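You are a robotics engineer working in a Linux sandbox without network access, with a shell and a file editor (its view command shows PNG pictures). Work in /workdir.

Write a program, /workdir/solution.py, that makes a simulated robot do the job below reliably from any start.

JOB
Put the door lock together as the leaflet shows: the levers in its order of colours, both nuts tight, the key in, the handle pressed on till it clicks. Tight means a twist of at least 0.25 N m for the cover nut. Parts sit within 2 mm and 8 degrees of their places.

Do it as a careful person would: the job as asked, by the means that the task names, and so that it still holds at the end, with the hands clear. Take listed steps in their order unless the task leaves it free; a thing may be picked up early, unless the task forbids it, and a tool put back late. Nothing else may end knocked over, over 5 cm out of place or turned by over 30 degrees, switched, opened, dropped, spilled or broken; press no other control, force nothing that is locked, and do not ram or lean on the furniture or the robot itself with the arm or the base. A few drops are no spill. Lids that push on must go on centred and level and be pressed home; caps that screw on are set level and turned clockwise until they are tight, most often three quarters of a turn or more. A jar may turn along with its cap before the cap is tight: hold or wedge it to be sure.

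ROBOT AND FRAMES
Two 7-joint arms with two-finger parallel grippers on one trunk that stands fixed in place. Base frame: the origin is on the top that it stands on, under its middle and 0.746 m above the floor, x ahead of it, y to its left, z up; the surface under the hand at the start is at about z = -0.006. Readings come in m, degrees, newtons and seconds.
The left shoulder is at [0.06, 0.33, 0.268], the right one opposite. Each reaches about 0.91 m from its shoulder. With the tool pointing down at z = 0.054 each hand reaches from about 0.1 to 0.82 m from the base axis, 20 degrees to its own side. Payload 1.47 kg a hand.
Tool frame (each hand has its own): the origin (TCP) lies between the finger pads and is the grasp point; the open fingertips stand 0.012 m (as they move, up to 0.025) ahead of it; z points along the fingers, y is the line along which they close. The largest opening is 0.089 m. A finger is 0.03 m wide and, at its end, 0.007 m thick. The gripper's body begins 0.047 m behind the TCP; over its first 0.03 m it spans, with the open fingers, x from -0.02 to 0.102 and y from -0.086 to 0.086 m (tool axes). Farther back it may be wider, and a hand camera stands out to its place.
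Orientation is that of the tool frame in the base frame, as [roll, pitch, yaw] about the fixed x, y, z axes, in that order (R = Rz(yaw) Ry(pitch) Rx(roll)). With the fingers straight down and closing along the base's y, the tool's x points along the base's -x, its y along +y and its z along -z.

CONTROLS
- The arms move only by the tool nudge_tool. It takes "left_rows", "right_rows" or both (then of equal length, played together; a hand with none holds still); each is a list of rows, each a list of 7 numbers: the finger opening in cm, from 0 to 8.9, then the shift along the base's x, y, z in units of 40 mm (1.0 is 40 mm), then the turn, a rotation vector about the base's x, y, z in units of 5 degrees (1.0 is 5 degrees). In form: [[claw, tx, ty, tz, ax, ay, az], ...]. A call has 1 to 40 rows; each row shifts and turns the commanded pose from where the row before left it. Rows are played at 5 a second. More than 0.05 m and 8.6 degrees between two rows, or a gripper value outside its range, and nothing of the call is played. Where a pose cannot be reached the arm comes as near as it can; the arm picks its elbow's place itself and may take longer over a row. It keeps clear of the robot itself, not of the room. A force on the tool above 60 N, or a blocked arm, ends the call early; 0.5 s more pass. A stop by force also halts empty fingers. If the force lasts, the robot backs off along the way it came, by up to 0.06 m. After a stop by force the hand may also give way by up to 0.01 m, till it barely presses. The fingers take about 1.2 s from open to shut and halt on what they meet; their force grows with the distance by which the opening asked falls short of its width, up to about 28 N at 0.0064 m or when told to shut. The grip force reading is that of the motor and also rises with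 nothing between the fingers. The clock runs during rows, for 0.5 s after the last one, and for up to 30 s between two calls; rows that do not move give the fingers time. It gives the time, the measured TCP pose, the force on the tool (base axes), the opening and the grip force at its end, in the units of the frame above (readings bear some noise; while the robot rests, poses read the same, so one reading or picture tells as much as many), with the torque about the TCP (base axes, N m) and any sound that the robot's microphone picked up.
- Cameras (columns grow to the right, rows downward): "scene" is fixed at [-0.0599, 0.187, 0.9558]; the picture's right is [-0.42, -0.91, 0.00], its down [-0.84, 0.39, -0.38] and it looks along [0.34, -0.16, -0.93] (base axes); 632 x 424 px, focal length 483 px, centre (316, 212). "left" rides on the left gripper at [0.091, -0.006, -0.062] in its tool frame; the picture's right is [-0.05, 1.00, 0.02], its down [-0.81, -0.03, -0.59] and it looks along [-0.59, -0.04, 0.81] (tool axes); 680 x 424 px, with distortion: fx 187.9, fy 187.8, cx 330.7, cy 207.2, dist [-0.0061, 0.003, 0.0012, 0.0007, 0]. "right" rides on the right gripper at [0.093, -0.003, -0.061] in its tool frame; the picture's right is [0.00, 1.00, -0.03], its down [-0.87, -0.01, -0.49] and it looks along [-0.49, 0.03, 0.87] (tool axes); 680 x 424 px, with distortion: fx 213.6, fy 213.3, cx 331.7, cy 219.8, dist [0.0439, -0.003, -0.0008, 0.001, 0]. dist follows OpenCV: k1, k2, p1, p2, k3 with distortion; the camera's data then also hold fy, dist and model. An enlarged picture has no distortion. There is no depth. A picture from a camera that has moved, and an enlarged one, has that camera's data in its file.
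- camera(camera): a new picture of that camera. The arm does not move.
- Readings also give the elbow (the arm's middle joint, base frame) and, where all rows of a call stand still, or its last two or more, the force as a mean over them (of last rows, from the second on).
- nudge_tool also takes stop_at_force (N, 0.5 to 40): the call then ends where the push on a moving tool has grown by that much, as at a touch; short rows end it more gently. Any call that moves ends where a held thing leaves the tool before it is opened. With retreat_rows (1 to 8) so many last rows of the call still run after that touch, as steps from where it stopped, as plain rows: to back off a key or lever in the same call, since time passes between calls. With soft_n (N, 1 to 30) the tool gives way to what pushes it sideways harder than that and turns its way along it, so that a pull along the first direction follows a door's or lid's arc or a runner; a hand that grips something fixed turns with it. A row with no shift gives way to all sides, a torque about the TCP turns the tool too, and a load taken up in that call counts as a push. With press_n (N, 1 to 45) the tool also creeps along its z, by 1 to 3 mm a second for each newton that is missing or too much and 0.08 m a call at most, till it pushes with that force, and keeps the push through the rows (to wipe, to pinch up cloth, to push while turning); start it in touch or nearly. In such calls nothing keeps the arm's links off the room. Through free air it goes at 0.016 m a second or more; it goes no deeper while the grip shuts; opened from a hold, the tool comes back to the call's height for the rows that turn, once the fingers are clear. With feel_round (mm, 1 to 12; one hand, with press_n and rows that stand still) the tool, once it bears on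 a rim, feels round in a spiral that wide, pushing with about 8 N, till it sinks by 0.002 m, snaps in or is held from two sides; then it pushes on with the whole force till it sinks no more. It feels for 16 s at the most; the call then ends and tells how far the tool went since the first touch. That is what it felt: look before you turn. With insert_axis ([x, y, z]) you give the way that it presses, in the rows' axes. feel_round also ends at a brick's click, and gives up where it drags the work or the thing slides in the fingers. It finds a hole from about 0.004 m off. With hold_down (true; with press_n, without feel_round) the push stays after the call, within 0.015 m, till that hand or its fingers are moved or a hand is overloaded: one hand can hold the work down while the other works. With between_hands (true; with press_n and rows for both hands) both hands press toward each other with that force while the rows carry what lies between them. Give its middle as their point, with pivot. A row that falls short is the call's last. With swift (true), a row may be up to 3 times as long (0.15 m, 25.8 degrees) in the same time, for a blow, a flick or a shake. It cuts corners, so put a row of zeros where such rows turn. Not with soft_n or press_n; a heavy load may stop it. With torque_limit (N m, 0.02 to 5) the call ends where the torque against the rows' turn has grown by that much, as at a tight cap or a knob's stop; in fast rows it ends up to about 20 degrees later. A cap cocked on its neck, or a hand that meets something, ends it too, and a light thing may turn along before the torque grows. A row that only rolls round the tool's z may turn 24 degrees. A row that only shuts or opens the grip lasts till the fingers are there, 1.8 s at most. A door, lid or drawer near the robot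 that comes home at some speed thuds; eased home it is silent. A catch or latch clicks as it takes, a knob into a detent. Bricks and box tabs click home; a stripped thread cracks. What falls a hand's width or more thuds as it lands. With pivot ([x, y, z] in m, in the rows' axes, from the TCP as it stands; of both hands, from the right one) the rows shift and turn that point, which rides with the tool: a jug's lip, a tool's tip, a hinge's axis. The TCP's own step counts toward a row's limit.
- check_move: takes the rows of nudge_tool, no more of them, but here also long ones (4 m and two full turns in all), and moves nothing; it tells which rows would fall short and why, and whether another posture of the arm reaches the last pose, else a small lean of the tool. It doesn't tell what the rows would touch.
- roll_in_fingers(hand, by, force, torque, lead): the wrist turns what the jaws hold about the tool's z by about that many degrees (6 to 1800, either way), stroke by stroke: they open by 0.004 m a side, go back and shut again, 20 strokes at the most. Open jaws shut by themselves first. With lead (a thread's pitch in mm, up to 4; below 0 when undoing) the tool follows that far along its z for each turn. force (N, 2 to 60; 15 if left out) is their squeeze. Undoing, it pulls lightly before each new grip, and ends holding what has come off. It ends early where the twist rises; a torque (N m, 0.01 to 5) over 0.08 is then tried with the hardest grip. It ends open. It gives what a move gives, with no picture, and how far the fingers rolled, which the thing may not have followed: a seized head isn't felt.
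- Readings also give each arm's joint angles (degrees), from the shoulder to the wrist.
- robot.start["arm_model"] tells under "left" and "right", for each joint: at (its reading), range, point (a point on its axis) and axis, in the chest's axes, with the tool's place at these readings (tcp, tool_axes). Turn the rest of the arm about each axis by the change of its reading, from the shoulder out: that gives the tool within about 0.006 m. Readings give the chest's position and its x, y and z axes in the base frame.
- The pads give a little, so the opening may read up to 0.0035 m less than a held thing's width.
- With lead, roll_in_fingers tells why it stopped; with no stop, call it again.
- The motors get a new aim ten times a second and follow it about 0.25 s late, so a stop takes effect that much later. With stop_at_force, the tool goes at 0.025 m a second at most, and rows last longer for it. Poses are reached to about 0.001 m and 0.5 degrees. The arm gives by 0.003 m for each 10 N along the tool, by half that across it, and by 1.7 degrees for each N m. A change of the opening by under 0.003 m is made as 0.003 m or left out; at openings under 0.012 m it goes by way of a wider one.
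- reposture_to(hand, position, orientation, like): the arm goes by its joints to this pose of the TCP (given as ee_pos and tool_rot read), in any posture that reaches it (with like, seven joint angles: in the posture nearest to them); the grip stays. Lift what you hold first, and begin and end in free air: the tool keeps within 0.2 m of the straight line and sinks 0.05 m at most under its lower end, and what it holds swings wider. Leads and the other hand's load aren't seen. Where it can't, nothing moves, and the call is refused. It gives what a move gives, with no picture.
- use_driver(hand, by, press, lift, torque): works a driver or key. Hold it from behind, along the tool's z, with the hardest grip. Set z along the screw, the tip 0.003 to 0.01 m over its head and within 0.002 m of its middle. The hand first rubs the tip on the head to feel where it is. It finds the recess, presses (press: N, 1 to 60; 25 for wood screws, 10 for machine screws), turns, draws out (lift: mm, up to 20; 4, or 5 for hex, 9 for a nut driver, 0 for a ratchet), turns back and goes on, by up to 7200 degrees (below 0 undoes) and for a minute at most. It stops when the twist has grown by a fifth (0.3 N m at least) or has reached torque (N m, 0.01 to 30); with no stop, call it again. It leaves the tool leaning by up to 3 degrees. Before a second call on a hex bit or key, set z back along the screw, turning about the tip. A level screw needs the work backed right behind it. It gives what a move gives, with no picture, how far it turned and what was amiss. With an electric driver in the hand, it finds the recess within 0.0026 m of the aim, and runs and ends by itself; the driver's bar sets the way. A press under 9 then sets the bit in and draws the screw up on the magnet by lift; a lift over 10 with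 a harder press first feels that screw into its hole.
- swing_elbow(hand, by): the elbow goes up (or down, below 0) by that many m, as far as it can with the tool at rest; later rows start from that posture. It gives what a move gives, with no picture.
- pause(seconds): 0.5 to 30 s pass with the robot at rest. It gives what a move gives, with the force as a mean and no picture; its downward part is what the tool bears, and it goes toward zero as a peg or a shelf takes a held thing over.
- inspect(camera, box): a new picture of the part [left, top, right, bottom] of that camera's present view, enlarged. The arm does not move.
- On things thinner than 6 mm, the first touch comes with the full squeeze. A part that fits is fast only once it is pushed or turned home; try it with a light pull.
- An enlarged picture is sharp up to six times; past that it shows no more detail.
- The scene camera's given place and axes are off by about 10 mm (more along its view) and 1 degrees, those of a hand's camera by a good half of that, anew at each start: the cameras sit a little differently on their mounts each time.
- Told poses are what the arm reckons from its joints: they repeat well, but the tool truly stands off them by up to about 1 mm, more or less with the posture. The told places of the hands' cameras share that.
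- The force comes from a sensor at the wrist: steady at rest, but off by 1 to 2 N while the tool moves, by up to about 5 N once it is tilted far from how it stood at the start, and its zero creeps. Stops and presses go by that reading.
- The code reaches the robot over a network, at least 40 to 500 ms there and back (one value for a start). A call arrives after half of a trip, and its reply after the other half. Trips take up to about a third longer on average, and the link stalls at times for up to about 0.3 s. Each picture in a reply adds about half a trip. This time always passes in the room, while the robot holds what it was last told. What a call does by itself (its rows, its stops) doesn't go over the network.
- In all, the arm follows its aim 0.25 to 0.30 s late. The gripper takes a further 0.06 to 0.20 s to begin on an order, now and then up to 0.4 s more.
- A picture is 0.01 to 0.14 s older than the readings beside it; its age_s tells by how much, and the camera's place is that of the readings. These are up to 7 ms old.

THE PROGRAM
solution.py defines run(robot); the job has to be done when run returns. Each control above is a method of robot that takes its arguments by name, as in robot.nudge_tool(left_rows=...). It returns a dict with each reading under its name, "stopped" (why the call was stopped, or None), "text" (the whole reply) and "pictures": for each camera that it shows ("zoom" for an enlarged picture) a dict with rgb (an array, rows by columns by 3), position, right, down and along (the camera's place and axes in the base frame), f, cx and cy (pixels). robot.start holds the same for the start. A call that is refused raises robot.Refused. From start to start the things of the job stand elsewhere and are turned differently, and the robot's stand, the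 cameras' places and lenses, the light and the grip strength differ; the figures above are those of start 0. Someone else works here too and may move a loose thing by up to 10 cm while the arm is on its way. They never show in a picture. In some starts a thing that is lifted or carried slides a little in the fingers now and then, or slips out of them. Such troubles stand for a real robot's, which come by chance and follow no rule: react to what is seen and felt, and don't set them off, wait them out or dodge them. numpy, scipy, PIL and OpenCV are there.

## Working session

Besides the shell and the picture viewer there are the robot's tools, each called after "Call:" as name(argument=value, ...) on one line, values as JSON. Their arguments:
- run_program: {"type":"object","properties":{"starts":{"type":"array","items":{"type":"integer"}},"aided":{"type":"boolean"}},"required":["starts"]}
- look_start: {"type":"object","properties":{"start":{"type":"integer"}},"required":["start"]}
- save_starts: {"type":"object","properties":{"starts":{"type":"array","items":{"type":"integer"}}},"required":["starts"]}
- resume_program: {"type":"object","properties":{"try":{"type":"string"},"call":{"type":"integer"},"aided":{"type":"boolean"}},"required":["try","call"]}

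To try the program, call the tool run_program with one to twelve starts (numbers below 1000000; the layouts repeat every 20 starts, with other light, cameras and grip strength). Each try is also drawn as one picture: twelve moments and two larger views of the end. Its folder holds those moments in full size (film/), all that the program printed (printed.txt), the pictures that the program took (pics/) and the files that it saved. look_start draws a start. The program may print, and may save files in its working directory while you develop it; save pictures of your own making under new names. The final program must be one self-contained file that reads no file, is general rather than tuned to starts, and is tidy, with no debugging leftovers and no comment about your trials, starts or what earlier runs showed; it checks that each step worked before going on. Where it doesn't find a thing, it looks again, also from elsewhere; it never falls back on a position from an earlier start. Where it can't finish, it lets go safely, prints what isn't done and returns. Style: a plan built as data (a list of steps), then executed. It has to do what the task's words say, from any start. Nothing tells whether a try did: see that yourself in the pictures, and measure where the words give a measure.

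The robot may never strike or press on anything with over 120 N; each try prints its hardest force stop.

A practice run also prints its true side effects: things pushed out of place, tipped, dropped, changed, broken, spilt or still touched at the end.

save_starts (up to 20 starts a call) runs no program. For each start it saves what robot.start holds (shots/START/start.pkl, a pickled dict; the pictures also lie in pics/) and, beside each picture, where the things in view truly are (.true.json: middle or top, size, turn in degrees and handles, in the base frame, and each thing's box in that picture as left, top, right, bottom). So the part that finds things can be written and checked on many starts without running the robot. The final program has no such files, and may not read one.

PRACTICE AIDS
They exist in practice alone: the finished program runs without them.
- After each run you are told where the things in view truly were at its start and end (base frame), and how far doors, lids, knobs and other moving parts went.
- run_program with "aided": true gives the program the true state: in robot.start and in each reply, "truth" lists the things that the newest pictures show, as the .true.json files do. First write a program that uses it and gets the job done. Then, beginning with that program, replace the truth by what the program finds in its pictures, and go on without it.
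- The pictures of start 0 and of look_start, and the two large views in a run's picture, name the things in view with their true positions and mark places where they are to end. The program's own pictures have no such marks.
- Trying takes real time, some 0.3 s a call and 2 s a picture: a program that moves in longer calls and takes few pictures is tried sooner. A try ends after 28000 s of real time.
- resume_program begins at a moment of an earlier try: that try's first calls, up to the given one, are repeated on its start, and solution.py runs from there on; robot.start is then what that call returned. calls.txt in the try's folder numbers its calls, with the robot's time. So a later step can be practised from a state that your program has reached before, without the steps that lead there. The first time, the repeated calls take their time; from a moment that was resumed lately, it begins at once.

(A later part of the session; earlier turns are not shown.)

Call:
run_program(starts=[140,200,220], aided=true)

```text
start 140: the program ran to its end; ended at 149 s after 77 calls; force stops 0; side effects: none; picture: runs/064_start140/film.png
truly, at the start (base frame, m): lock case middle [0.247, -0.013, 0.013], turned -49.0 degrees; red lock lever middle [0.373, 0.19, 0.01], turned -72.0 degrees; yellow lock lever middle [0.258, 0.173, 0.01], turned -81.0 degrees; green lock lever middle [0.206, 0.162, 0.01], turned 96.0 degrees; blue lock lever middle [0.318, 0.18, 0.01], turned 99.0 degrees; latch bolt middle [0.42, -0.04, 0.003], turned -91.0 degrees; dead bolt middle [0.377, 0.021, 0.003], turned -95.0 degrees; brass follower middle [0.431, 0.264, 0.006], turned -16.0 degrees; nylon spacer middle [0.154, 0.32, -0.004], turned -78.0 degrees; handle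 rose middle [0.31, 0.282, -0.003], turned -111.0 degrees; lock cover middle [0.171, -0.208, 0.015], turned -6.0 degrees; square spindle middle [0.399, -0.151, 0.025], turned 152.0 degrees; door key middle [0.386, -0.202, 0.033], turned -114.0 degrees; coil spring middle [0.367, -0.272, 0.02], turned 76.0 degrees; cover nut middle [0.402, 0.367, 0.003], turned 113.0 degrees; cover nut middle [0.106, 0.223, 0.003], turned 124.0 degrees
truly, at the end (base frame, m): lock case middle [0.247, -0.013, 0.013], turned -49.0 degrees; red lock lever middle [0.373, 0.19, 0.01], turned -72.0 degrees; yellow lock lever middle [0.258, 0.173, 0.01], turned -81.0 degrees; green lock lever middle [0.206, 0.162, 0.01], turned 96.0 degrees; blue lock lever middle [0.318, 0.18, 0.01], turned 99.0 degrees; latch bolt middle [0.42, -0.04, 0.003], turned -91.0 degrees; dead bolt middle [0.377, 0.021, 0.003], turned -95.0 degrees; brass follower middle [0.431, 0.264, 0.006], turned -16.0 degrees; nylon spacer middle [0.154, 0.32, -0.004], turned -77.0 degrees; handle rose middle [0.31, 0.282, -0.003], turned -111.0 degrees; lock cover middle [0.171, -0.208, 0.015], turned -6.0 degrees; square spindle middle [0.399, -0.151, 0.025], turned 152.0 degrees; door key middle [0.386, -0.202, 0.033], turned -114.0 degrees; coil spring middle [0.367, -0.272, 0.02], turned 76.0 degrees; cover nut middle [0.402, 0.367, 0.003], turned 113.0 degrees; cover nut middle [0.106, 0.223, 0.003], turned 124.0 degrees

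start 200: the program ran to its end; ended at 161 s after 75 calls; force stops 0; side effects: none; picture: runs/064_start200/film.png
truly, at the start (base frame, m): lock case middle [0.247, -0.013, 0.013], turned -49.0 degrees; red lock lever middle [0.373, 0.19, 0.01], turned -72.0 degrees; yellow lock lever middle [0.258, 0.173, 0.01], turned -81.0 degrees; green lock lever middle [0.206, 0.162, 0.01], turned 96.0 degrees; blue lock lever middle [0.318, 0.18, 0.01], turned 99.0 degrees; latch bolt middle [0.42, -0.04, 0.003], turned -91.0 degrees; dead bolt middle [0.377, 0.021, 0.003], turned -95.0 degrees; brass follower middle [0.431, 0.264, 0.006], turned -16.0 degrees; nylon spacer middle [0.153, 0.32, -0.004], turned -78.0 degrees; handle rose middle [0.31, 0.282, -0.003], turned -111.0 degrees; lock cover middle [0.171, -0.208, 0.015], turned -6.0 degrees; square spindle middle [0.399, -0.151, 0.025], turned 152.0 degrees; door key middle [0.386, -0.202, 0.033], turned -114.0 degrees; coil spring middle [0.367, -0.272, 0.02], turned 76.0 degrees; cover nut middle [0.402, 0.367, 0.003], turned 113.0 degrees; door handle middle [0.435, -0.225, 0.043], turned -102.0 degrees
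truly, at the end (base frame, m): lock case middle [0.247, -0.013, 0.013], turned -49.0 degrees; red lock lever middle [0.373, 0.19, 0.01], turned -72.0 degrees; yellow lock lever middle [0.258, 0.173, 0.01], turned -81.0 degrees; green lock lever middle [0.206, 0.162, 0.01], turned 96.0 degrees; blue lock lever middle [0.318, 0.18, 0.01], turned 99.0 degrees; latch bolt middle [0.42, -0.04, 0.003], turned -91.0 degrees; dead bolt middle [0.377, 0.021, 0.003], turned -95.0 degrees; brass follower middle [0.431, 0.264, 0.006], turned -16.0 degrees; nylon spacer middle [0.154, 0.32, -0.004], turned -77.0 degrees; handle rose middle [0.31, 0.282, -0.003], turned -111.0 degrees; lock cover middle [0.171, -0.208, 0.015], turned -6.0 degrees; square spindle middle [0.399, -0.151, 0.025], turned 152.0 degrees; door key middle [0.386, -0.202, 0.033], turned -114.0 degrees; coil spring middle [0.367, -0.272, 0.02], turned 76.0 degrees; cover nut middle [0.402, 0.367, 0.003], turned 113.0 degrees; cover nut middle [0.106, 0.223, 0.003], turned 124.0 degrees

start 220: the program ran to its end; ended at 147 s after 78 calls; force stops 0; side effects: none; picture: runs/064_start220/film.png
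truly, at the start (base frame, m): lock case middle [0.247, -0.013, 0.013], turned -49.0 degrees; red lock lever middle [0.373, 0.19, 0.01], turned -72.0 degrees; yellow lock lever middle [0.258, 0.173, 0.01], turned -81.0 degrees; green lock lever middle [0.206, 0.162, 0.01], turned 96.0 degrees; blue lock lever middle [0.318, 0.18, 0.01], turned 99.0 degrees; latch bolt middle [0.42, -0.04, 0.003], turned -91.0 degrees; dead bolt middle [0.377, 0.021, 0.003], turned -95.0 degrees; brass follower middle [0.431, 0.264, 0.006], turned -16.0 degrees; nylon spacer middle [0.153, 0.32, -0.004], turned -78.0 degrees; handle rose middle [0.31, 0.282, -0.003], turned -111.0 degrees; lock cover middle [0.171, -0.208, 0.015], turned -6.0 degrees; square spindle middle [0.399, -0.151, 0.025], turned 152.0 degrees; door key middle [0.386, -0.202, 0.033], turned -114.0 degrees; coil spring middle [0.367, -0.272, 0.02], turned 76.0 degrees; cover nut middle [0.402, 0.367, 0.003], turned 113.0 degrees; cover nut middle [0.106, 0.223, 0.003], turned 124.0 degrees
truly, at the end (base frame, m): lock case middle [0.247, -0.013, 0.013], turned -49.0 degrees; red lock lever middle [0.373, 0.19, 0.01], turned -72.0 degrees; yellow lock lever middle [0.258, 0.173, 0.01], turned -81.0 degrees; green lock lever middle [0.206, 0.162, 0.01], turned 96.0 degrees; blue lock lever middle [0.318, 0.18, 0.01], turned 99.0 degrees; latch bolt middle [0.42, -0.04, 0.003], turned -91.0 degrees; dead bolt middle [0.377, 0.021, 0.003], turned -95.0 degrees; brass follower middle [0.431, 0.264, 0.006], turned -16.0 degrees; nylon spacer middle [0.155, 0.32, -0.004], turned -78.0 degrees; handle rose middle [0.31, 0.282, -0.003], turned -111.0 degrees; lock cover middle [0.171, -0.208, 0.015], turned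 -6.0 degrees; square spindle middle [0.399, -0.151, 0.025], turned 152.0 degrees; door key middle [0.386, -0.202, 0.033], turned -114.0 degrees; coil spring middle [0.367, -0.272, 0.02], turned 76.0 degrees; cover nut middle [0.402, 0.367, 0.003], turned 113.0 degrees; cover nut middle [0.106, 0.223, 0.003], turned 124.0 degrees
```

```bash
cd /workdir && for d in runs/064*; do echo "--- $d"; awk '/choose/{p=1} p' $d/log.txt | cut -c1-190; done
```

```text
--- runs/064_start140
   choose right [0. 0. 1. 0. 0. 0.] lean 28 w 15.3 cost 18  room 20.0 at [155. 322.  -5.   0.   0.  -0.] v28 5s
   #48 t98 r repos [358.9 -32.7 518. ] g88.8 F [ 0.3 -0.5  0. ] [ 14.   7.  31.  59.   5. 119.  30.] cl60  
   #49 t100 r repos [415.3 -96.4 489.1] g88.8 F [ 0.5 -0.7 -0.1] [  6.   4.  23.  68.   8. 114.  35.] cl29  
   #50 t102 r repos [177.5 319.7 127.7] g88.8 F [ 0.  -0.5 -0.2] [64. 54. 12. 55. 17. 81. 68.] cl27  
      fit8 v30 spacer: 0.86 seen 151 [-0.19 -1.33 -0.06  0.01 -0.02  0.01] 0.0s 
   #54 t106 r nudge [177.6 320.1 128. ] g26.0 F [ 0.2 -0.5  0.2]  
   #55 t110 r nudge [166.4 319.8  43.1] g26.0 F [ 0.1 -0.3  0. ] {'stop_at_force': 6} 
      fit9 v31 spacer: 0.89 seen 109 [-0.26 -0.26 -0.15  0.02 -0.04 -0.02] 0.0s 
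   #57 t111 r pause [166.6 319.7  43.3] g26.0 F [ 0.  -0.5 -0.2] {'seconds': 0.6} 
   #58 t113 r nudge [160.5 319.5  32.7] g26.0 F [-0.1 -0.6  0. ] {'stop_at_force': 5} 
   #59 t118 r nudge [156.4 320.2  22.8] g26.0 F [ 0.2 -0.4  0.2] {'stop_at_force': 3} 
   #60 t119 r nudge [156.4 320.2  22.9] g14.8 F [ 0.2 -0.5  0. ]  
   #61 t121 r nudge [172.1 318.4  67.5] g14.8 F [ 0.1 -0.3 -0.1]  
   #62 t123 r pause [171.8 318.3  67. ] g14.8 F [ 0.  -0.4 -0.1] {'seconds': 0.6} 
   #63 t124 r nudge [177.5 317.4 126.2] g14.8 F [ 0.1 -0.3 -0.2]  
      fit10 v? spacer: 0.74 seen 96 [ 0.32  0.13 -0.22  0.04 -0.35 -0.01] 0.0s 
      held [-0.72  0.26  0.09  0.04 -0.35 -0.01] to seat [-79.41 326.13  86.43  -0.18  -0.35   4.13]
   #65 t128 r repos [231.3 -13.  127.7] g14.8 F [ 0.  -0.3  0. ] [ 52.  10.  12. 122.  -5.  77.  -4.] cl90  
      fit11 v? spacer: 0.68 seen 96 [ 0.01  0.05 -0.02  0.03 -0.1  -0.01] 1.0s 
      held [-0.7   0.31  0.08  0.07 -0.46 -0.02] to seat [-1.19  0.52 87.77  0.18 -0.3   0.14]
      fit12 v34 case: 0.65 seen 1380 [-0.3   0.72 -0.2   0.02  0.07  0.11] 0.1s 
   #68 t131 r nudge [232.5 -11.2  62.2] g14.8 F [ 0.4 -0.1  0.4]  
      fit13 v? spacer: 0.70 seen 96 [-0.06  0.01 -0.01  0.03  0.05 -0.01] 1.0s 
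      held [-0.76  0.32  0.07  0.1  -0.41 -0.03] to seat [-0.15 -0.09 22.18 -0.22  0.19 -0.01]
      fit14 v36 case: 0.59 seen 1282 [ 0.43 -0.02 -0.22 -0.    0.06  0.07] 0.1s 
   #71 t133 r nudge [233.2 -11.6  49.9] g14.8 F [-0.1 -0.5  0.1]  
   #72 t135 r nudge [232.7 -11.3 123.9] g14.8 F [-0.2 -0.6  0.1]  
   #73 t137 r repos [176.5 320.1 127.2] g14.8 F [ 0.1 -0.4 -0.2] [65. 54. 11. 56. 18. 80. 68.] cl16  
   #74 t142 r nudge [160.6 319.7  31.8] g14.8 F [ 0.1 -0.3  0.1] {'stop_at_force': 5} 
   #75 t146 r nudge [156.6 320.3  22.7] g14.8 F [-0.1 -0.8  0.4] {'stop_at_force': 3} stopped in row 14 (right hand) TOUCH
   #76 t147 r nudge [157.1 319.4  22.9] g20.0 F [ 0.2 -0.3  0.1]  
   #77 t149 r nudge [177.1 317.3 123.6] g20.0 F [-0.1 -0.6 -0.5]  
--- runs/064_start200
   choose right [0. 0. 1. 0. 0. 0.] lean 28 w 15.3 cost 19  room 20.0 at [152. 318.  -6.   0.   0.  -0.] v30 5s
   #48 t107 r repos [ 281.2 -207.6  613.9] g88.7 F [ 0.2 -0.1  0.2] [-16. -21.  38.  64. -10. 130.  23.] cl44  
   #49 t109 r repos [413.6 -95.6 485.7] g88.7 F [-0.1 -0.3 -0.2] [  5.   3.  25.  69.   7. 113.  35.] cl27  
   #50 t111 r repos [177.4 315.  127.2] g88.7 F [-0.6  0.1  0.1] [63. 53. 14. 58. 15. 79. 69.] cl10  
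      fit8 v30 spacer: 0.85 seen 144 [-0.46  1.37  0.2  -0.01  0.07 -0.01] 0.0s 
   #52 t114 r nudge [177.5 314.5 127.3] g25.8 F [-0.1 -0.1  0. ]  
   #53 t118 r nudge [167.  317.8  42.4] g25.8 F [ 0.  -0.2  0.1] {'stop_at_force': 6} 
      fit9 v31 spacer: 0.89 seen 106 [ 0.25  0.37  0.26 -0.    0.11  0.01] 0.0s 
   #55 t120 r pause [167.1 317.8  42.6] g25.8 F [ 0.  -0.3 -0.1] {'seconds': 0.6} 
   #56 t122 r nudge [159.9 319.7  30.5] g25.8 F [ 0.  -0.1  0. ] {'stop_at_force': 5} 
   #57 t127 r nudge [156.6 319.9  23.4] g25.8 F [-0.4 -0.2  0.5] {'stop_at_force': 3} stopped in row 20 (right hand) TOUCH
   #58 t128 r nudge [156.7 319.9  23.5] g15.0 F [-0.1  0.2  0.2]  
   #59 t131 r nudge [171.2 317.9  67.8] g15.0 F [-0.3 -0.2 -0.7]  
   #60 t132 r pause [171.2 318.2  68. ] g15.0 F [-0.2 -0.1 -0.3] {'seconds': 0.6} 
   #61 t134 r nudge [176.9 317.1 123.1] g15.0 F [-0.2  0.1 -0.5]  
      fit10 v? spacer: 0.72 seen 94 [ 0.48 -0.07 -0.26  0.03 -0.04 -0.  ] 1.0s 
      held [-0.47  0.04 -0.41  0.03 -0.04 -0.  ] to seat [-82.83 325.76  83.38  -0.07   0.16   4.03]
   #63 t139 r repos [234.4 -11.3 127.5] g15.0 F [0.  0.1 0. ] [ 55.   9.   2. 122.   7.  76.  12.] cl87  
      fit11 v? spacer: 0.72 seen 94 [ 0.08 -0.03  0.03  0.01 -0.14 -0.01] 0.0s 
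      held [-0.38  0.02 -0.38  0.04 -0.17 -0.01] to seat [-0.61 -0.26 87.65  0.11 -0.1   0.11]
      fit12 v34 case: 0.63 seen 1434 [ 0.43 -1.38  1.02 -0.07  0.01  0.1 ] 0.1s 
   #66 t141 r nudge [234.1 -11.4  62.6] g15.0 F [-0.4 -0.3  0. ]  
      fit13 v? spacer: 0.74 seen 93 [ 0.03 -0.01  0.01 -0.02  0.05 -0.01] 0.0s 
      held [-0.36  0.   -0.37  0.02 -0.13 -0.02] to seat [-0.23  0.16 22.02  0.02  0.13  0.03]
      fit14 v36 case: 0.61 seen 719 [-0.15  0.01  0.6  -0.03 -0.01  0.1 ] 0.1s 
   #69 t144 r nudge [233.9 -11.9  51.4] g15.0 F [-0.1 -0.1  0.1]  
   #70 t146 r nudge [233.7 -12.4 123.5] g15.0 F [-0.3 -0.3 -0.4]  
   #71 t148 r repos [177.6 315.5 127.2] g15.0 F [-0.5  0.  -0.2] [63. 53. 14. 58. 16. 79. 68.] cl34  
   #72 t153 r nudge [162.5 318.9  35.3] g15.0 F [-0.4  0.1 -0.4] {'stop_at_force': 5} 
   #73 t157 r nudge [157.4 319.1  23.5] g15.0 F [ 0.3 -0.3  1.5] {'stop_at_force': 3} 
   #74 t158 r nudge [156.9 319.5  23.5] g20.1 F [-0.4  1.1  2.3]  
   #75 t161 r nudge [176.7 316.9 124.2] g20.1 F [-0.3  0.3  0. ]  
--- runs/064_start220
   choose right [0. 0. 1. 0. 0. 0.] lean 28 w 15.3 cost 19  room 20.0 at [154. 321.  -6.   0.   0.  -0.] v30 5s
   #49 t94 r repos [358.4 -31.4 517. ] g88.8 F [-0.1 -0.2  0.1] [ 12.   7.  33.  59.   4. 118.  30.] cl59  
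   #50 t96 r repos [414.7 -95.6 488.7] g88.8 F [ 0.3  0.  -0.4] [  4.   4.  26.  68.   8. 113.  35.] cl29  
   #51 t98 r repos [178.2 318.4 128.6] g88.8 F [ 0.1 -0.1 -0.3] [64. 54. 13. 57. 16. 80. 68.] cl29  
      fit8 v30 spacer: 0.82 seen 150 [ 1.17 -1.37 -0.2   0.   -0.04  0.01] 0.0s 
   #53 t101 r nudge [177.1 319.1 127. ] g26.5 F [ 0.2 -0.1 -0.4]  
   #54 t105 r nudge [166.9 319.2  43.4] g26.5 F [ 0.3  0.  -0.5] {'stop_at_force': 6} 
      fit9 v31 spacer: 0.86 seen 109 [-0.27  0.22 -0.28 -0.01 -0.07 -0.01] 0.0s 
   #56 t106 r pause [167.1 319.   43.1] g26.5 F [ 0.2  0.  -0.5] {'seconds': 0.6} 
   #57 t110 r nudge [159.7 320.2  30. ] g26.5 F [ 0.3  0.  -0.4] {'stop_at_force': 5} 
   #58 t113 r nudge [159. 320.  23.] g26.5 F [ 0.1  0.2 -0.1] {'stop_at_force': 3} stopped in row 15 (right hand) TOUCH
   #59 t114 r nudge [157.9 319.9  23. ] g14.7 F [0.1 0.1 0.1]  
   #60 t116 r nudge [170.1 318.3  68.6] g14.7 F [ 0.   0.  -0.7]  
   #61 t117 r pause [170.  318.3  67.8] g14.7 F [ 0.2  0.  -0.6] {'seconds': 0.6} 
   #62 t119 r nudge [175.  317.9 123.7] g14.7 F [ 0.   0.3 -0.4]  
      fit10 v? spacer: 0.73 seen 93 [-0.76  0.03  0.25  0.   -0.12 -0.  ] 0.0s 
      held [-0.76  0.03 -0.45  0.   -0.12 -0.  ] to seat [-84.59 325.59  83.18  -0.01  -0.29   4.11]
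   #64 t121 r repos [298.1 215.8 184.4] g14.7 F [ 0.3  0.3 -0.7] [ 87.  55. -62.  71.  75. 109.  38.] cl69  
   #65 t123 r repos [179.4 256.5 378.5] g14.7 F [ 0.3  0.  -0.7] [ 99.  53. -88.  64. 101. 128.  51.] cl44  
   #66 t126 r repos [233.2  -9.2 126.9] g14.7 F [ 0.4  0.3 -0.1] [ 54.  10.  10. 121.  -5.  77.  -4.] cl91  
      fit11 v? spacer: 0.71 seen 92 [ 0.15 -0.03  0.06 -0.    0.02  0.  ] 1.0s 
      held [-0.61 -0.01 -0.39 -0.   -0.11 -0.  ] to seat [ 0.26 -0.94 86.12 -0.18 -0.08  0.06]
      fit12 v34 case: 0.61 seen 1430 [ 1.06  0.17 -0.61  0.09  0.02  0.05] 0.1s 
   #69 t130 r nudge [234.   -9.6  60.8] g14.7 F [ 0.   0.1 -0.3]  
      fit13 v? spacer: 0.70 seen 92 [ 0.06 -0.01  0.01 -0.03 -0.21 -0.  ] 1.0s 
      held [-0.54 -0.02 -0.38 -0.03 -0.32 -0.  ] to seat [ 0.28 -0.55 21.14 -0.14 -0.16 -0.12]
      fit14 v36 case: 0.60 seen 1255 [ 0.11 -0.14 -0.43  0.1  -0.01  0.09] 0.1s 
   #72 t132 r nudge [233.1  -9.   50.1] g14.7 F [ 0.2  0.2 -0.2]  
   #73 t134 r nudge [233.8  -9.7 123.6] g14.7 F [ 0.2  0.  -0.4]  
   #74 t136 r repos [177.4 319.2 127.1] g14.7 F [ 0.2  0.1 -0.3] [64. 54. 12. 57. 17. 80. 68.] cl33  
   #75 t140 r nudge [162.5 319.4  33.2] g14.7 F [ 0.2 -0.2 -0.7] {'stop_at_force': 5} 
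   #76 t144 r nudge [159.6 319.8  22.8] g14.7 F [0.5 0.2 1.5] {'stop_at_force': 3} 
   #77 t145 r nudge [159.5 320.3  22.8] g19.5 F [0.1 1.2 2.1]  
   #78 t147 r nudge [176.9 316.7 122.7] g19.9 F [ 0.  -0.2 -0.9]  
```

```bash
cd /workdir && cp dev/full.py solution.py && cat src/71_fingertips.py src/72_both_hands.py src/75_nuts.py
```

```text
# ---------------------------------------------------------------- working with shut fingertips

def touch(bench, part, pushes):
    """Brings shut fingertips down on a part; the nearer arm is the stiffer. Gives the arm and the pose aimed at."""
    anchor, place = (part, part.place) if part.fitted is None else (bench.case, bench.case.place @ part.seat)
    options = []
    for arm, push in itertools.product(bench.arms, pushes):
        cost, T, q = approach(bench, arm, part, place, push)
        options.append((cost + push.cost + (norm(place[:3, 3] - SHOULDER[arm.hand]) / 250) ** 2, q, arm, T, push))
    cost, q, arm, T, push = cheapest(options)
    if cost == np.inf:
        raise Setback(f"no hand gets to the {part.name}")
    tool = inv(anchor.place) @ T @ push.tool
    arm.travel(q)
    arm.calibrate()
    arm.grip(40)
    arm.move(pose(z=40) @ anchor.place @ tool)
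    measure_loose(bench, arm, anchor)
    arm.grip(0)
    if arm.creep(pose(z=14) @ anchor.place @ tool, 6, 5) or not arm.lower(18, 3):
        part.fitted, part.lost = None, True
        raise Setback(f"the {part.name} is not under the fingers")
    return arm, anchor.place @ tool


def slides(part, things, tool):
    """The level moves that a part and the shut fingers on it can make without running into things."""
    def free(move):
        return things.holds(apply(move, lifted)).mean() < 0.01 and leeway(move @ tool, 0, points) > least

    middle, points = pose(*apply(part.place, part.shape.middle)), things.surface()
    lifted, least = apply(pose(z=1.5) @ part.place, part.shape.surface()), min(leeway(tool, 0, points) - 0.5, 0)
    for way, turn in itertools.product(disc(1, n=12), (0, -1.5, 1.5)):
        moves = (middle @ pose(*way * length, 0, turn * length) @ inv(middle) for length in range(4, 41, 4))
        yield from itertools.takewhile(free, moves)


def drag(bench, part):
    """Draws a part that is hemmed in to where there is more room to grip it."""
    def promise(move):
        room = max((leeway(move @ there, gap, points) for there, gap in options), default=0)
        return min(room, 3) - norm((move @ tool - tool)[:3, 3]) / 40

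    part.hemmed_in = False
    arm, tool = touch(bench, part, shortlist(bench, part, part.improvised_pushes()))
    things, improvised = bench.surroundings(part), sorted(part.improvised_grips(), key=lambda grip: grip.cost)
    options = [(part.place @ grip.tool, grip.width + 5) for grip in improvised[:300:2]]
    points = things.surface()[::2]
    points = points[bench.beside(part, points) < 90]
    move = max(slides(part, things, tool), key=promise, default=pose())
    part.lost = bench.case.lost = True
    arm.press(5, 4, move @ arm.aim, step=2, turn=3)
    arm.rise()
    bench.seek(bench.case)
    bench.seek(part)


def tuck_in(bench, spring):
    """Pushes the spring down into its pocket, where the fingers that brought it have no room."""
    set_in(bench, spring)
    arm, home = touch(bench, spring, grips((0, 0, SPRING_RADIUS * bench.size), 0, 90))
    for force in (6, 12):
        if arm.tool[2, 3] > home[2, 3] + 0.8:
            arm.press(force, 8)
    seated = arm.tool[2, 3] < home[2, 3] + 2
    arm.rise()
    spring.fitted, spring.lost = spring.seat if seated else None, not seated
    if not seated:
        raise Setback("the spring does not go down")


def press_home(bench, handle):
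    """Presses the handle down till it clicks: from the top of its bend toward its socket, and rocking lest it jam."""
    for force in (27, 38, 48):
        set_in(bench, handle)
        if not any(arm.clicked for arm in bench.arms):
            arm, _ = touch(bench, handle, grips((1.5, 0, HANDLE_TOP * bench.size), 0, 0, 180))
            ways = (bench.case.place[:3, :3] @ apply(pose(0.27, 0, -1, 40 * k), (k / 200, 0, 0)) for k in range(32))
            arm.push_till_click(way * min(3 * k, force) for k, way in enumerate(ways, 2))
            arm.rise()
    if not any(arm.clicked for arm in bench.arms):
        raise Setback("the handle does not click")
# ---------------------------------------------------------------- working with both hands

MEETING = 320.0, 0.0, 190.0
STAND_OFF = 70.0


@dataclass
class Stance:
    """An arm at work: its tool's pose, the posture from which it comes in, and the room that it takes."""
    arm: Arm
    tool: np.ndarray
    outside: np.ndarray
    strain: float
    spheres: tuple


def stances(bench, arm, tools, up=50, back=25, roll=0):
    """The stances for those of the tool poses that the arm can come to, from so far up and back, and roll in."""
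    for tool in tools:
        strain, outside = bench.room.best_posture(arm.hand, pose(z=up) @ tool @ pose(z=-back), tool)
        if strain < np.inf:
            rolls = np.outer(np.arange(0, roll + 1, 30) - roll / 2, np.eye(7)[6])
            sweep = nearest_posture(arm.hand, tool, outside) + rolls
            centres, radii, links = arm_spheres(arm.hand, sweep)
            spheres = centres[:, links < 8].reshape(-1, 3), np.tile(radii[links < 8], len(sweep))
            yield Stance(arm, tool, outside, strain + bench.room.strain(arm.hand, sweep).mean(), spheres)


def teams(ones, others):
    """The pairs of stances that keep clear of each other, each with its cost."""
    for one, other in itertools.product(ones, others):
        gap = sphere_gap(*one.spheres, *other.spheres)
        if gap > 12:
            yield one.strain + other.strain + 30 * np.exp(-gap / 20), one, other


def choose_meeting(bench, arm):
    """The cheapest way to pass the held part to the other hand: cost, the two stances, and the new grip."""
    best, other = NO_WAY, arm.other
    for grip in arm.part.takeovers(arm.hold.as_held(arm.held)):
        cost = grip.cost + onward(bench, other, arm.part, grip) if grip.cost + 10 < best[0] else np.inf
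        if cost < best[0]:
            given, taken = (pose(*-grip.frame[:3, 3]) @ tool for tool in (inv(arm.held), grip.tool))
            turn, _ = Rotation.align_vectors(SHOULDER[other.hand] - SHOULDER[arm.hand], (given - taken)[:3, 2])
            for yaw, roll in itertools.product((-30, 0, 30), range(0, 360, 30)):
                T = pose(*MEETING, yaw) @ rotation(1, roll) @ twist((0, 0, 0, *turn.as_rotvec(degrees=True)))
                for strain, giver, taker in teams(stances(bench, arm, [T @ given], 0, STAND_OFF),
                                                  stances(bench, other, [T @ taken], 0, STAND_OFF)):
                    best = cheapest([best, (cost + strain, (giver, taker), grip)])
    return best


def take_over(arm, grip):
    """Looks at the part in the other hand while coming closer, and takes it; then the empty hand draws back."""
    giver, idle, views = arm.other, arm, []
    part, place = giver.part, giver.tool @ giver.held
    try:
        for back in (STAND_OFF, 30, 12):
            if arm.creep(place @ grip.tool @ pose(z=-back), 6, 5):
                raise Setback("the hands have met")
            views.append(arm.look(apply(place, part.shape.sample(200)), 1.3))
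        place = match(part.shape, place, views, (1, 1, 1, 0.5, 0.5, 0.5), reach=3).pose
        arm.creep(place @ grip.tool @ pose(z=0.5), 5, 3)
        if not close_on(arm, part, grip, inv(arm.tool) @ place):
            raise Setback(f"the fingers missed the {part.name}")
        idle = giver
    finally:
        idle.part = None
        idle.grip((grip if idle is arm else giver.hold).width + 10)
        idle.move(idle.aim @ pose(z=-20), idle.aim @ pose(z=-STAND_OFF), step=10)


def hand_over(bench, arm):
    """Passes a part from a spare grip to the other hand, if there is a way; gives the arm that then holds it."""
    arm.offers += 1
    cost, team, grip = choose_meeting(bench, arm) if arm.offers < 3 else NO_WAY
    if cost == np.inf:
        return arm
    (giver, taker), other = team, arm.other
    arm.travel(giver.outside)
    other.calibrate()
    other.grip(grip.width + 10)
    arm.move(giver.tool)
    measure_held(bench, arm)
    other.go(taker.outside)
    take_over(other, grip)
    for way in (to_seat, to_vacancy):
        cost, place, q = way(bench, other, other.part, grip)
        if cost < np.inf:
            other.source = q, place @ inv(other.held)
    return other
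# ---------------------------------------------------------------- tightening a nut

TIGHT = 0.25
STROKE = 90


def pressing_tools(bench, nut):
    """Poses in which shut fingers, leaning away from the nut, hover over a corner of the cover."""
    points = bench.surroundings().surface()
    points = points[points[:, 2] > bench.room.table + LID + 3]
    body = list(itertools.product((-20, 102), (-45, 45), (-47, -100)))
    for corner in np.array(rectangle(-58, 58, -36, 36)):
        away = corner - nut.seat[:2, 3]
        for swing, lean, roll in itertools.product((-60, -30, 0, 30, 60), (20, 35, 50), range(0, 360, 30)):
            tool = (bench.case.place @ pose(*corner, LID + 16, np.degrees(np.arctan2(away[1], away[0])) + swing)
                    @ rotation(1, lean) @ DOWN @ pose(z=-fingertip(0), yaw=roll))
            if norm(away) > 60 and apply(tool, body)[:, 2].min() > bench.room.table + 42:
                if leeway(pose(z=-12) @ tool, 0, points) > 10:
                    yield tool


def choose_stances(bench, nut):
    """The stances of the arm that turns the nut and of the one that keeps the lock from turning."""
    home = bench.case.place @ pose(z=-THREAD) @ nut.seat
    turning, pressing = [T @ nut.grips[0].tool for T in nut.alike(home)], list(pressing_tools(bench, nut))
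    options = [team for arm in bench.arms
               for team in teams(stances(bench, arm, turning, roll=STROKE), stances(bench, arm.other, pressing))]
    for _, turner, holder in sorted(options, key=lambda option: option[0])[:30]:
        hand = holder.arm.hand
        if route(bench.room, hand, HOME[hand], holder.outside, BARE_HAND, turner.spheres):
            return turner, holder
    raise Setback(f"there is no room for both hands at the {nut.name}")


@contextlib.contextmanager
def taking(stance):
    """The arm comes to its stance, and leaves it by the way it came whatever happens there."""
    arm = stance.arm
    arm.go(stance.outside)
    outside, opening = arm.aim, arm.opening
    try:
        yield
    finally:
        arm.grip(opening)
        arm.lift_off()
        arm.move(outside)


def hold_down(arm, tool):
    """Presses on the cover with shut fingers; the push lasts until that hand moves again."""
    arm.move(pose(z=15) @ tool, tool, step=12)
    if not arm.lower(22, 4, 1.5):
        raise Setback("the cover is not under the fingers")
    arm.press(25, 8, hold_down=True)


def stroke(arm, nut, torque, turn=15.0):
    """Turns the nut by one stroke at most, and goes back open; tells whether the twist rose to the torque."""
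    start, opening = arm.aim, arm.opening
    arm.grip(0)
    if arm.gap < nut.grips[0].width - 4:
        raise Setback(f"the {nut.name} is not between the fingers")
    reply = arm.move(start @ pose(yaw=STROKE), turn=turn, torque_limit=torque)
    arm.grip(opening)
    arm.move(start, turn=8 if reply["stopped"] else 15)
    return "torque" in (reply["stopped"] or "")


def nut_height(bench, arm, nut):
    """Looks how far the nut still stands over the cover."""
    measure_loose(bench, arm, bench.case)
    guess = pose(*nut.seat[:2, 3], nut.fitted[2, 3])
    nut.fitted = measure_fitted(bench, arm, nut, guess, (0.2, 0.2, 2), (0, 0, 3, 0, 0, 0))
    return nut.fitted[2, 3] - LID * bench.size


def run_down(bench, arm, nut, tool):
    """Turns the nut until it bears on the cover, and on until the pads slip. The tool's pose is in the case's frame."""
    snug = False
    for _ in range(12):
        if nut_height(bench, arm, nut) < THREAD / 2 and snug:
            for _ in range(4):
                stroke(arm, nut, 2 * TIGHT, 8)
            if any(stroke(arm, nut, TIGHT) for _ in range(3)):
                return
        arm.move(bench.case.place @ tool @ pose(yaw=-STROKE / 2))
        snug = any(stroke(arm, nut, TIGHT) for _ in range(360 // STROKE))
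    raise Setback(f"the {nut.name} does not come tight")


def tighten(bench, nut):
    """One hand holds the lock down while the other turns the nut."""
    set_in(bench, nut)
    turner, holder = choose_stances(bench, nut)
    arm, to_case = turner.arm, inv(bench.case.place)
    arm.other.park()
    arm.other.grip(0)
    arm.calibrate()
    arm.grip(nut.grips[0].width + 10)
    with taking(turner):
        for over in (26, 0):
            nut_height(bench, arm, nut)
            arm.move(pose(z=over) @ bench.case.place @ to_case @ turner.tool, step=12)
        with taking(holder):
            hold_down(holder.arm, bench.case.place @ to_case @ holder.tool)
            run_down(bench, arm, nut, to_case @ turner.tool)
    measure_loose(bench, arm, bench.case)
```

Call:
run_program(starts=[160,158,141,143,144,145])

```text
start 160: the program ran to its end; ended at 1624 s after 917 calls; force stops 0; side effects: none; picture: runs/065_start160/film.png
truly, at the start (base frame, m): lock case middle [0.247, -0.013, 0.013], turned -49.0 degrees; red lock lever middle [0.373, 0.19, 0.01], turned -72.0 degrees; yellow lock lever middle [0.258, 0.173, 0.01], turned -81.0 degrees; green lock lever middle [0.206, 0.162, 0.01], turned 96.0 degrees; blue lock lever middle [0.318, 0.18, 0.01], turned 99.0 degrees; latch bolt middle [0.42, -0.04, 0.003], turned -91.0 degrees; dead bolt middle [0.377, 0.021, 0.003], turned -95.0 degrees; brass follower middle [0.431, 0.264, 0.006], turned -16.0 degrees; handle rose middle [0.31, 0.282, -0.003], turned -111.0 degrees; lock cover middle [0.171, -0.208, 0.015], turned -6.0 degrees; square spindle middle [0.399, -0.151, 0.025], turned 152.0 degrees; door key middle [0.386, -0.202, 0.033], turned -114.0 degrees; coil spring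 middle [0.367, -0.272, 0.02], turned 76.0 degrees; cover nut middle [0.402, 0.367, 0.003], turned 113.0 degrees; cover nut middle [0.106, 0.223, 0.003], turned 124.0 degrees; door handle middle [0.435, -0.225, 0.043], turned -102.0 degrees
truly, at the end (base frame, m): lock case middle [0.255, -0.012, 0.013], turned -50.0 degrees; red lock lever middle [0.256, -0.028, 0.002], turned -48.0 degrees; yellow lock lever middle [0.256, -0.028, 0.005], turned -48.0 degrees; blue lock lever middle [0.256, -0.028, 0.01], turned -48.0 degrees; latch bolt middle [0.287, -0.001, 0.006], turned -50.0 degrees; dead bolt middle [0.267, -0.043, 0.006], turned -50.0 degrees; brass follower middle [0.236, 0.037, 0.009], turned -47.0 degrees; handle rose middle [0.23, 0.031, 0.025], turned 33.0 degrees; lock cover middle [0.256, -0.012, 0.025], turned -51.0 degrees; square spindle middle [0.23, 0.031, 0.024], turned 133.0 degrees; door key middle [0.239, -0.048, 0.033], turned -50.0 degrees; cover nut middle [0.262, -0.077, 0.031], turned -107.0 degrees; cover nut middle [0.262, 0.016, 0.031], turned -80.0 degrees; door handle middle [0.197, 0.066, 0.057], turned -47.0 degrees

start 158: the program ran to its end; ended at 1389 s after 682 calls; force stops 0; side effects: none; picture: runs/065_start158/film.png
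truly, at the start (base frame, m): lock case middle [0.166, 0.061, 0.018], turned -94.0 degrees; red lock lever middle [0.332, 0.246, 0.015], turned 83.0 degrees; yellow lock lever middle [0.228, 0.251, 0.015], turned -93.0 degrees; green lock lever middle [0.276, 0.251, 0.015], turned -73.0 degrees; blue lock lever middle [0.172, 0.249, 0.015], turned -90.0 degrees; latch bolt middle [0.36, 0.039, 0.008], turned -91.0 degrees; dead bolt middle [0.413, 0.049, 0.009], turned -83.0 degrees; nylon spacer middle [0.341, 0.345, 0.001], turned -84.0 degrees; handle rose middle [0.269, 0.375, 0.002], turned -75.0 degrees; lock cover middle [0.22, -0.112, 0.022], turned 98.0 degrees; square spindle middle [0.334, -0.106, 0.03], turned 102.0 degrees; door key middle [0.343, -0.158, 0.039], turned -80.0 degrees; coil spring middle [0.354, -0.22, 0.025], turned 99.0 degrees; cover nut middle [0.402, 0.247, 0.008], turned 64.0 degrees; cover nut middle [0.41, 0.316, 0.008], turned 80.0 degrees; door handle middle [0.397, -0.164, 0.048], turned -88.0 degrees
truly, at the end (base frame, m): lock case middle [0.167, 0.059, 0.018], turned -94.0 degrees; red lock lever middle [0.155, 0.047, 0.007], turned -94.0 degrees; yellow lock lever middle [0.155, 0.047, 0.01], turned -94.0 degrees; green lock lever middle [0.155, 0.047, 0.013], turned -94.0 degrees; latch bolt middle [0.197, 0.046, 0.011], turned -93.0 degrees; dead bolt middle [0.153, 0.027, 0.011], turned -94.0 degrees; brass follower middle [0.186, 0.107, 0.014], turned -94.0 degrees; nylon spacer middle [0.157, 0.069, 0.02], turned -75.0 degrees; handle rose middle [0.269, 0.375, 0.002], turned -75.0 degrees; lock cover middle [0.168, 0.058, 0.03], turned -94.0 degrees; square spindle middle [0.334, -0.106, 0.03], turned 102.0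 degrees; door key middle [0.343, -0.158, 0.039], turned -80.0 degrees; cover nut middle [0.192, 0.074, 0.036], turned 143.0 degrees; cover nut middle [0.41, 0.316, 0.008], turned 80.0 degrees; door handle middle [0.397, -0.164, 0.048], turned -88.0 degrees; cover rest middle [0.212, -0.123, 0.007], turned -83.0 degrees

start 141: the program ran to its end; ended at 1511 s after 911 calls; force stops 0; side effects: none; picture: runs/065_start141/film.png
truly, at the start (base frame, m): lock case middle [0.3, 0.01, 0.012], turned -106.0 degrees; red lock lever middle [0.323, 0.159, 0.008], turned -100.0 degrees; yellow lock lever middle [0.272, 0.17, 0.008], turned -103.0 degrees; green lock lever middle [0.432, 0.132, 0.008], turned -103.0 degrees; blue lock lever middle [0.373, 0.147, 0.008], turned -105.0 degrees; latch bolt middle [0.458, -0.082, 0.002], turned 88.0 degrees; dead bolt middle [0.389, -0.059, 0.002], turned 83.0 degrees; brass follower middle [0.17, 0.148, 0.004], turned -108.0 degrees; nylon spacer middle [0.327, 0.227, -0.005], turned -83.0 degrees; handle rose middle [0.355, 0.271, -0.004], turned -92.0 degrees; lock cover middle [0.206, -0.293, 0.014], turned 4.0 degrees; square spindle middle [0.359, -0.192, 0.024], turned 170.0 degrees; door key middle [0.362, -0.245, 0.032], turned -92.0 degrees; coil spring middle [0.386, -0.298, 0.019], turned 92.0 degrees; cover nut middle [0.46, 0.239, 0.002], turned 116.0 degrees; cover nut middle [0.553, 0.122, 0.002], turned 79.0 degrees
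truly, at the end (base frame, m): lock case middle [0.305, 0.015, 0.012], turned -108.0 degrees; red lock lever middle [0.29, 0.006, 0.0], turned -108.0 degrees; yellow lock lever middle [0.29, 0.006, 0.003], turned -108.0 degrees; green lock lever middle [0.289, 0.006, 0.006], turned -108.0 degrees; blue lock lever middle [0.29, 0.006, 0.009], turned -108.0 degrees; latch bolt middle [0.331, -0.006, 0.004], turned -108.0 degrees; dead bolt middle [0.283, -0.013, 0.005], turned -108.0 degrees; brass follower middle [0.335, 0.058, 0.007], turned -108.0 degrees; nylon spacer middle [0.297, 0.028, 0.013], turned -26.0 degrees; handle rose middle [0.329, 0.06, 0.024], turned 69.0 degrees; lock cover middle [0.305, 0.015, 0.023], turned -108.0 degrees; square spindle middle [0.328, 0.06, 0.023], turned -108.0 degrees; door key middle [0.267, 0.009, 0.032], turned -109.0 degrees; coil spring middle [0.317, -0.033, 0.006], turned 72.0 degrees; cover nut middle [0.251, -0.026, 0.03], turned -62.0 degrees; cover nut middle [0.332, 0.024, 0.03], turned 22.0 degrees

start 143: the program ran to its end; ended at 2165 s after 918 calls; force stops 0; side effects: none; picture: runs/065_start143/film.png
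truly, at the start (base frame, m): lock case middle [0.287, 0.021, 0.019], turned -106.0 degrees; red lock lever middle [0.245, 0.171, 0.016], turned -85.0 degrees; yellow lock lever middle [0.362, 0.173, 0.016], turned -77.0 degrees; green lock lever middle [0.311, 0.171, 0.016], turned 84.0 degrees; blue lock lever middle [0.425, 0.175, 0.016], turned 79.0 degrees; latch bolt middle [0.384, 0.026, 0.009], turned -94.0 degrees; dead bolt middle [0.464, 0.042, 0.009], turned -80.0 degrees; brass follower middle [0.216, 0.301, 0.012], turned -81.0 degrees; nylon spacer middle [0.327, 0.271, 0.002], turned -84.0 degrees; handle rose middle [0.324, 0.34, 0.003], turned -129.0 degrees; square spindle middle [0.366, -0.187, 0.031], turned -26.0 degrees; door key middle [0.354, -0.239, 0.04], turned -103.0 degrees; coil spring middle [0.326, -0.291, 0.026], turned 73.0 degrees; cover nut middle [0.48, 0.323, 0.009], turned 88.0 degrees; cover nut middle [0.499, 0.191, 0.009], turned 98.0 degrees; door handle middle [0.384, -0.282, 0.049], turned -116.0 degrees
truly, at the end (base frame, m): lock case middle [0.317, 0.012, 0.019], turned -106.0 degrees; red lock lever middle [0.302, 0.002, 0.008], turned -106.0 degrees; yellow lock lever middle [0.302, 0.002, 0.011], turned -106.0 degrees; green lock lever middle [0.303, 0.002, 0.013], turned -105.0 degrees; blue lock lever middle [0.277, 0.003, 0.008], turned -106.0 degrees; latch bolt middle [0.343, -0.008, 0.012], turned -106.0 degrees; dead bolt middle [0.296, -0.016, 0.012], turned -106.0 degrees; brass follower middle [0.345, 0.057, 0.015], turned -103.0 degrees; nylon spacer middle [0.327, 0.271, 0.002], turned -84.0 degrees; handle rose middle [0.324, 0.34, 0.003], turned -129.0 degrees; lock cover middle [0.16, -0.185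, 0.021], turned -160.0 degrees; square spindle middle [0.366, -0.187, 0.031], turned -26.0 degrees; door key middle [0.354, -0.239, 0.04], turned -103.0 degrees; coil spring middle [0.33, -0.035, 0.014], turned -102.0 degrees; cover nut middle [0.48, 0.323, 0.009], turned 88.0 degrees; cover nut middle [0.499, 0.191, 0.009], turned 98.0 degrees

start 144: the program ran to its end; ended at 2813 s after 1215 calls; force stops 0; side effects: none; picture: runs/065_start144/film.png
truly, at the start (base frame, m): lock case middle [0.308, 0.005, 0.015], turned -86.0 degrees; red lock lever middle [0.215, 0.238, 0.011], turned 103.0 degrees; yellow lock lever middle [0.326, 0.211, 0.011], turned 74.0 degrees; green lock lever middle [0.372, 0.197, 0.011], turned -100.0 degrees; blue lock lever middle [0.269, 0.226, 0.011], turned 68.0 degrees; latch bolt middle [0.526, 0.11, 0.004], turned -87.0 degrees; dead bolt middle [0.451, 0.006, 0.005], turned -92.0 degrees; brass follower middle [0.462, 0.209, 0.007], turned 15.0 degrees; nylon spacer middle [0.268, 0.323, -0.003], turned -93.0 degrees; handle rose middle [0.36, 0.38, -0.002], turned -85.0 degrees; lock cover middle [0.189, -0.193, 0.016], turned 153.0 degrees; square spindle middle [0.447, -0.136, 0.027], turned -99.0 degrees; door key middle [0.44, -0.189, 0.036], turned -97.0 degrees; coil spring middle [0.418, -0.235, 0.022], turned 74.0 degrees; cover nut middle [0.179, 0.336, 0.004], turned 96.0 degrees; cover nut middle [0.518, 0.269, 0.004], turned 84.0 degrees
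truly, at the end (base frame, m): lock case middle [0.314, 0.006, 0.015], turned -86.0 degrees; red lock lever middle [0.304, -0.008, 0.003], turned -85.0 degrees; yellow lock lever middle [0.304, -0.008, 0.006], turned -85.0 degrees; green lock lever middle [0.281, -0.015, 0.003], turned -85.0 degrees; blue lock lever middle [0.269, 0.226, 0.011], turned 68.0 degrees; latch bolt middle [0.346, -0.004, 0.007], turned -86.0 degrees; dead bolt middle [0.305, -0.027, 0.007], turned -86.0 degrees; brass follower middle [0.326, 0.059, 0.01], turned -86.0 degrees; nylon spacer middle [0.268, 0.323, -0.003], turned -93.0 degrees; handle rose middle [0.36, 0.38, -0.002], turned -85.0 degrees; lock cover middle [0.189, -0.193, 0.016], turned 153.0 degrees; square spindle middle [0.447, -0.136, 0.027], turned -99.0 degrees; door key middle [0.44, -0.189, 0.036], turned -97.0 degrees; coil spring middle [0.343, -0.034, 0.009], turned -88.0 degrees; cover nut middle [0.179, 0.336, 0.004], turned 96.0 degrees; cover nut middle [0.518, 0.269, 0.004], turned 84.0 degrees

start 145: the program ran to its end; ended at 1636 s after 1021 calls; force stops 0; side effects: none; picture: runs/065_start145/film.png
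truly, at the start (base frame, m): lock case middle [0.315, 0.05, 0.011], turned -90.0 degrees; red lock lever middle [0.219, 0.184, 0.007], turned 129.0 degrees; yellow lock lever middle [0.319, 0.246, 0.007], turned 125.0 degrees; green lock lever middle [0.263, 0.216, 0.007], turned -60.0 degrees; blue lock lever middle [0.166, 0.152, 0.007], turned -55.0 degrees; latch bolt middle [0.428, 0.031, 0.001], turned -97.0 degrees; dead bolt middle [0.484, 0.092, 0.002], turned -88.0 degrees; brass follower middle [0.215, 0.376, 0.004], turned -118.0 degrees; nylon spacer middle [0.415, 0.316, -0.005], turned -122.0 degrees; handle rose middle [0.467, 0.305, -0.004], turned -94.0 degrees; lock cover middle [0.305, -0.178, 0.015], turned 99.0 degrees; square spindle middle [0.428, -0.126, 0.023], turned -155.0 degrees; door key middle [0.438, -0.177, 0.032], turned -78.0 degrees; coil spring middle [0.466, -0.227, 0.018], turned 113.0 degrees; cover nut middle [0.388, 0.399, 0.001], turned 136.0 degrees; cover nut middle [0.449, 0.253, 0.001], turned 110.0 degrees
truly, at the end (base frame, m): lock case middle [0.322, 0.047, 0.011], turned -90.0 degrees; red lock lever middle [0.312, 0.035, 0.0], turned -89.0 degrees; yellow lock lever middle [0.312, 0.035, 0.003], turned -89.0 degrees; green lock lever middle [0.312, 0.035, 0.006], turned -90.0 degrees; latch bolt middle [0.353, 0.036, 0.004], turned -90.0 degrees; dead bolt middle [0.311, 0.015, 0.004], turned -90.0 degrees; brass follower middle [0.338, 0.097, 0.007], turned -89.0 degrees; nylon spacer middle [0.311, 0.057, 0.013], turned -32.0 degrees; handle rose middle [0.33, 0.097, 0.023], turned 72.0 degrees; lock cover middle [0.323, 0.048, 0.023], turned -89.0 degrees; square spindle middle [0.33, 0.097, 0.022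], turned -179.0 degrees; door key middle [0.287, 0.03, 0.031], turned -89.0 degrees; coil spring middle [0.349, 0.007, 0.006], turned 90.0 degrees; cover nut middle [0.345, 0.065, 0.029], turned 143.0 degrees; cover nut middle [0.286, -0.007, 0.029], turned -110.0 degrees; door handle middle [0.329, 0.144, 0.055], turned -89.0 degrees
```

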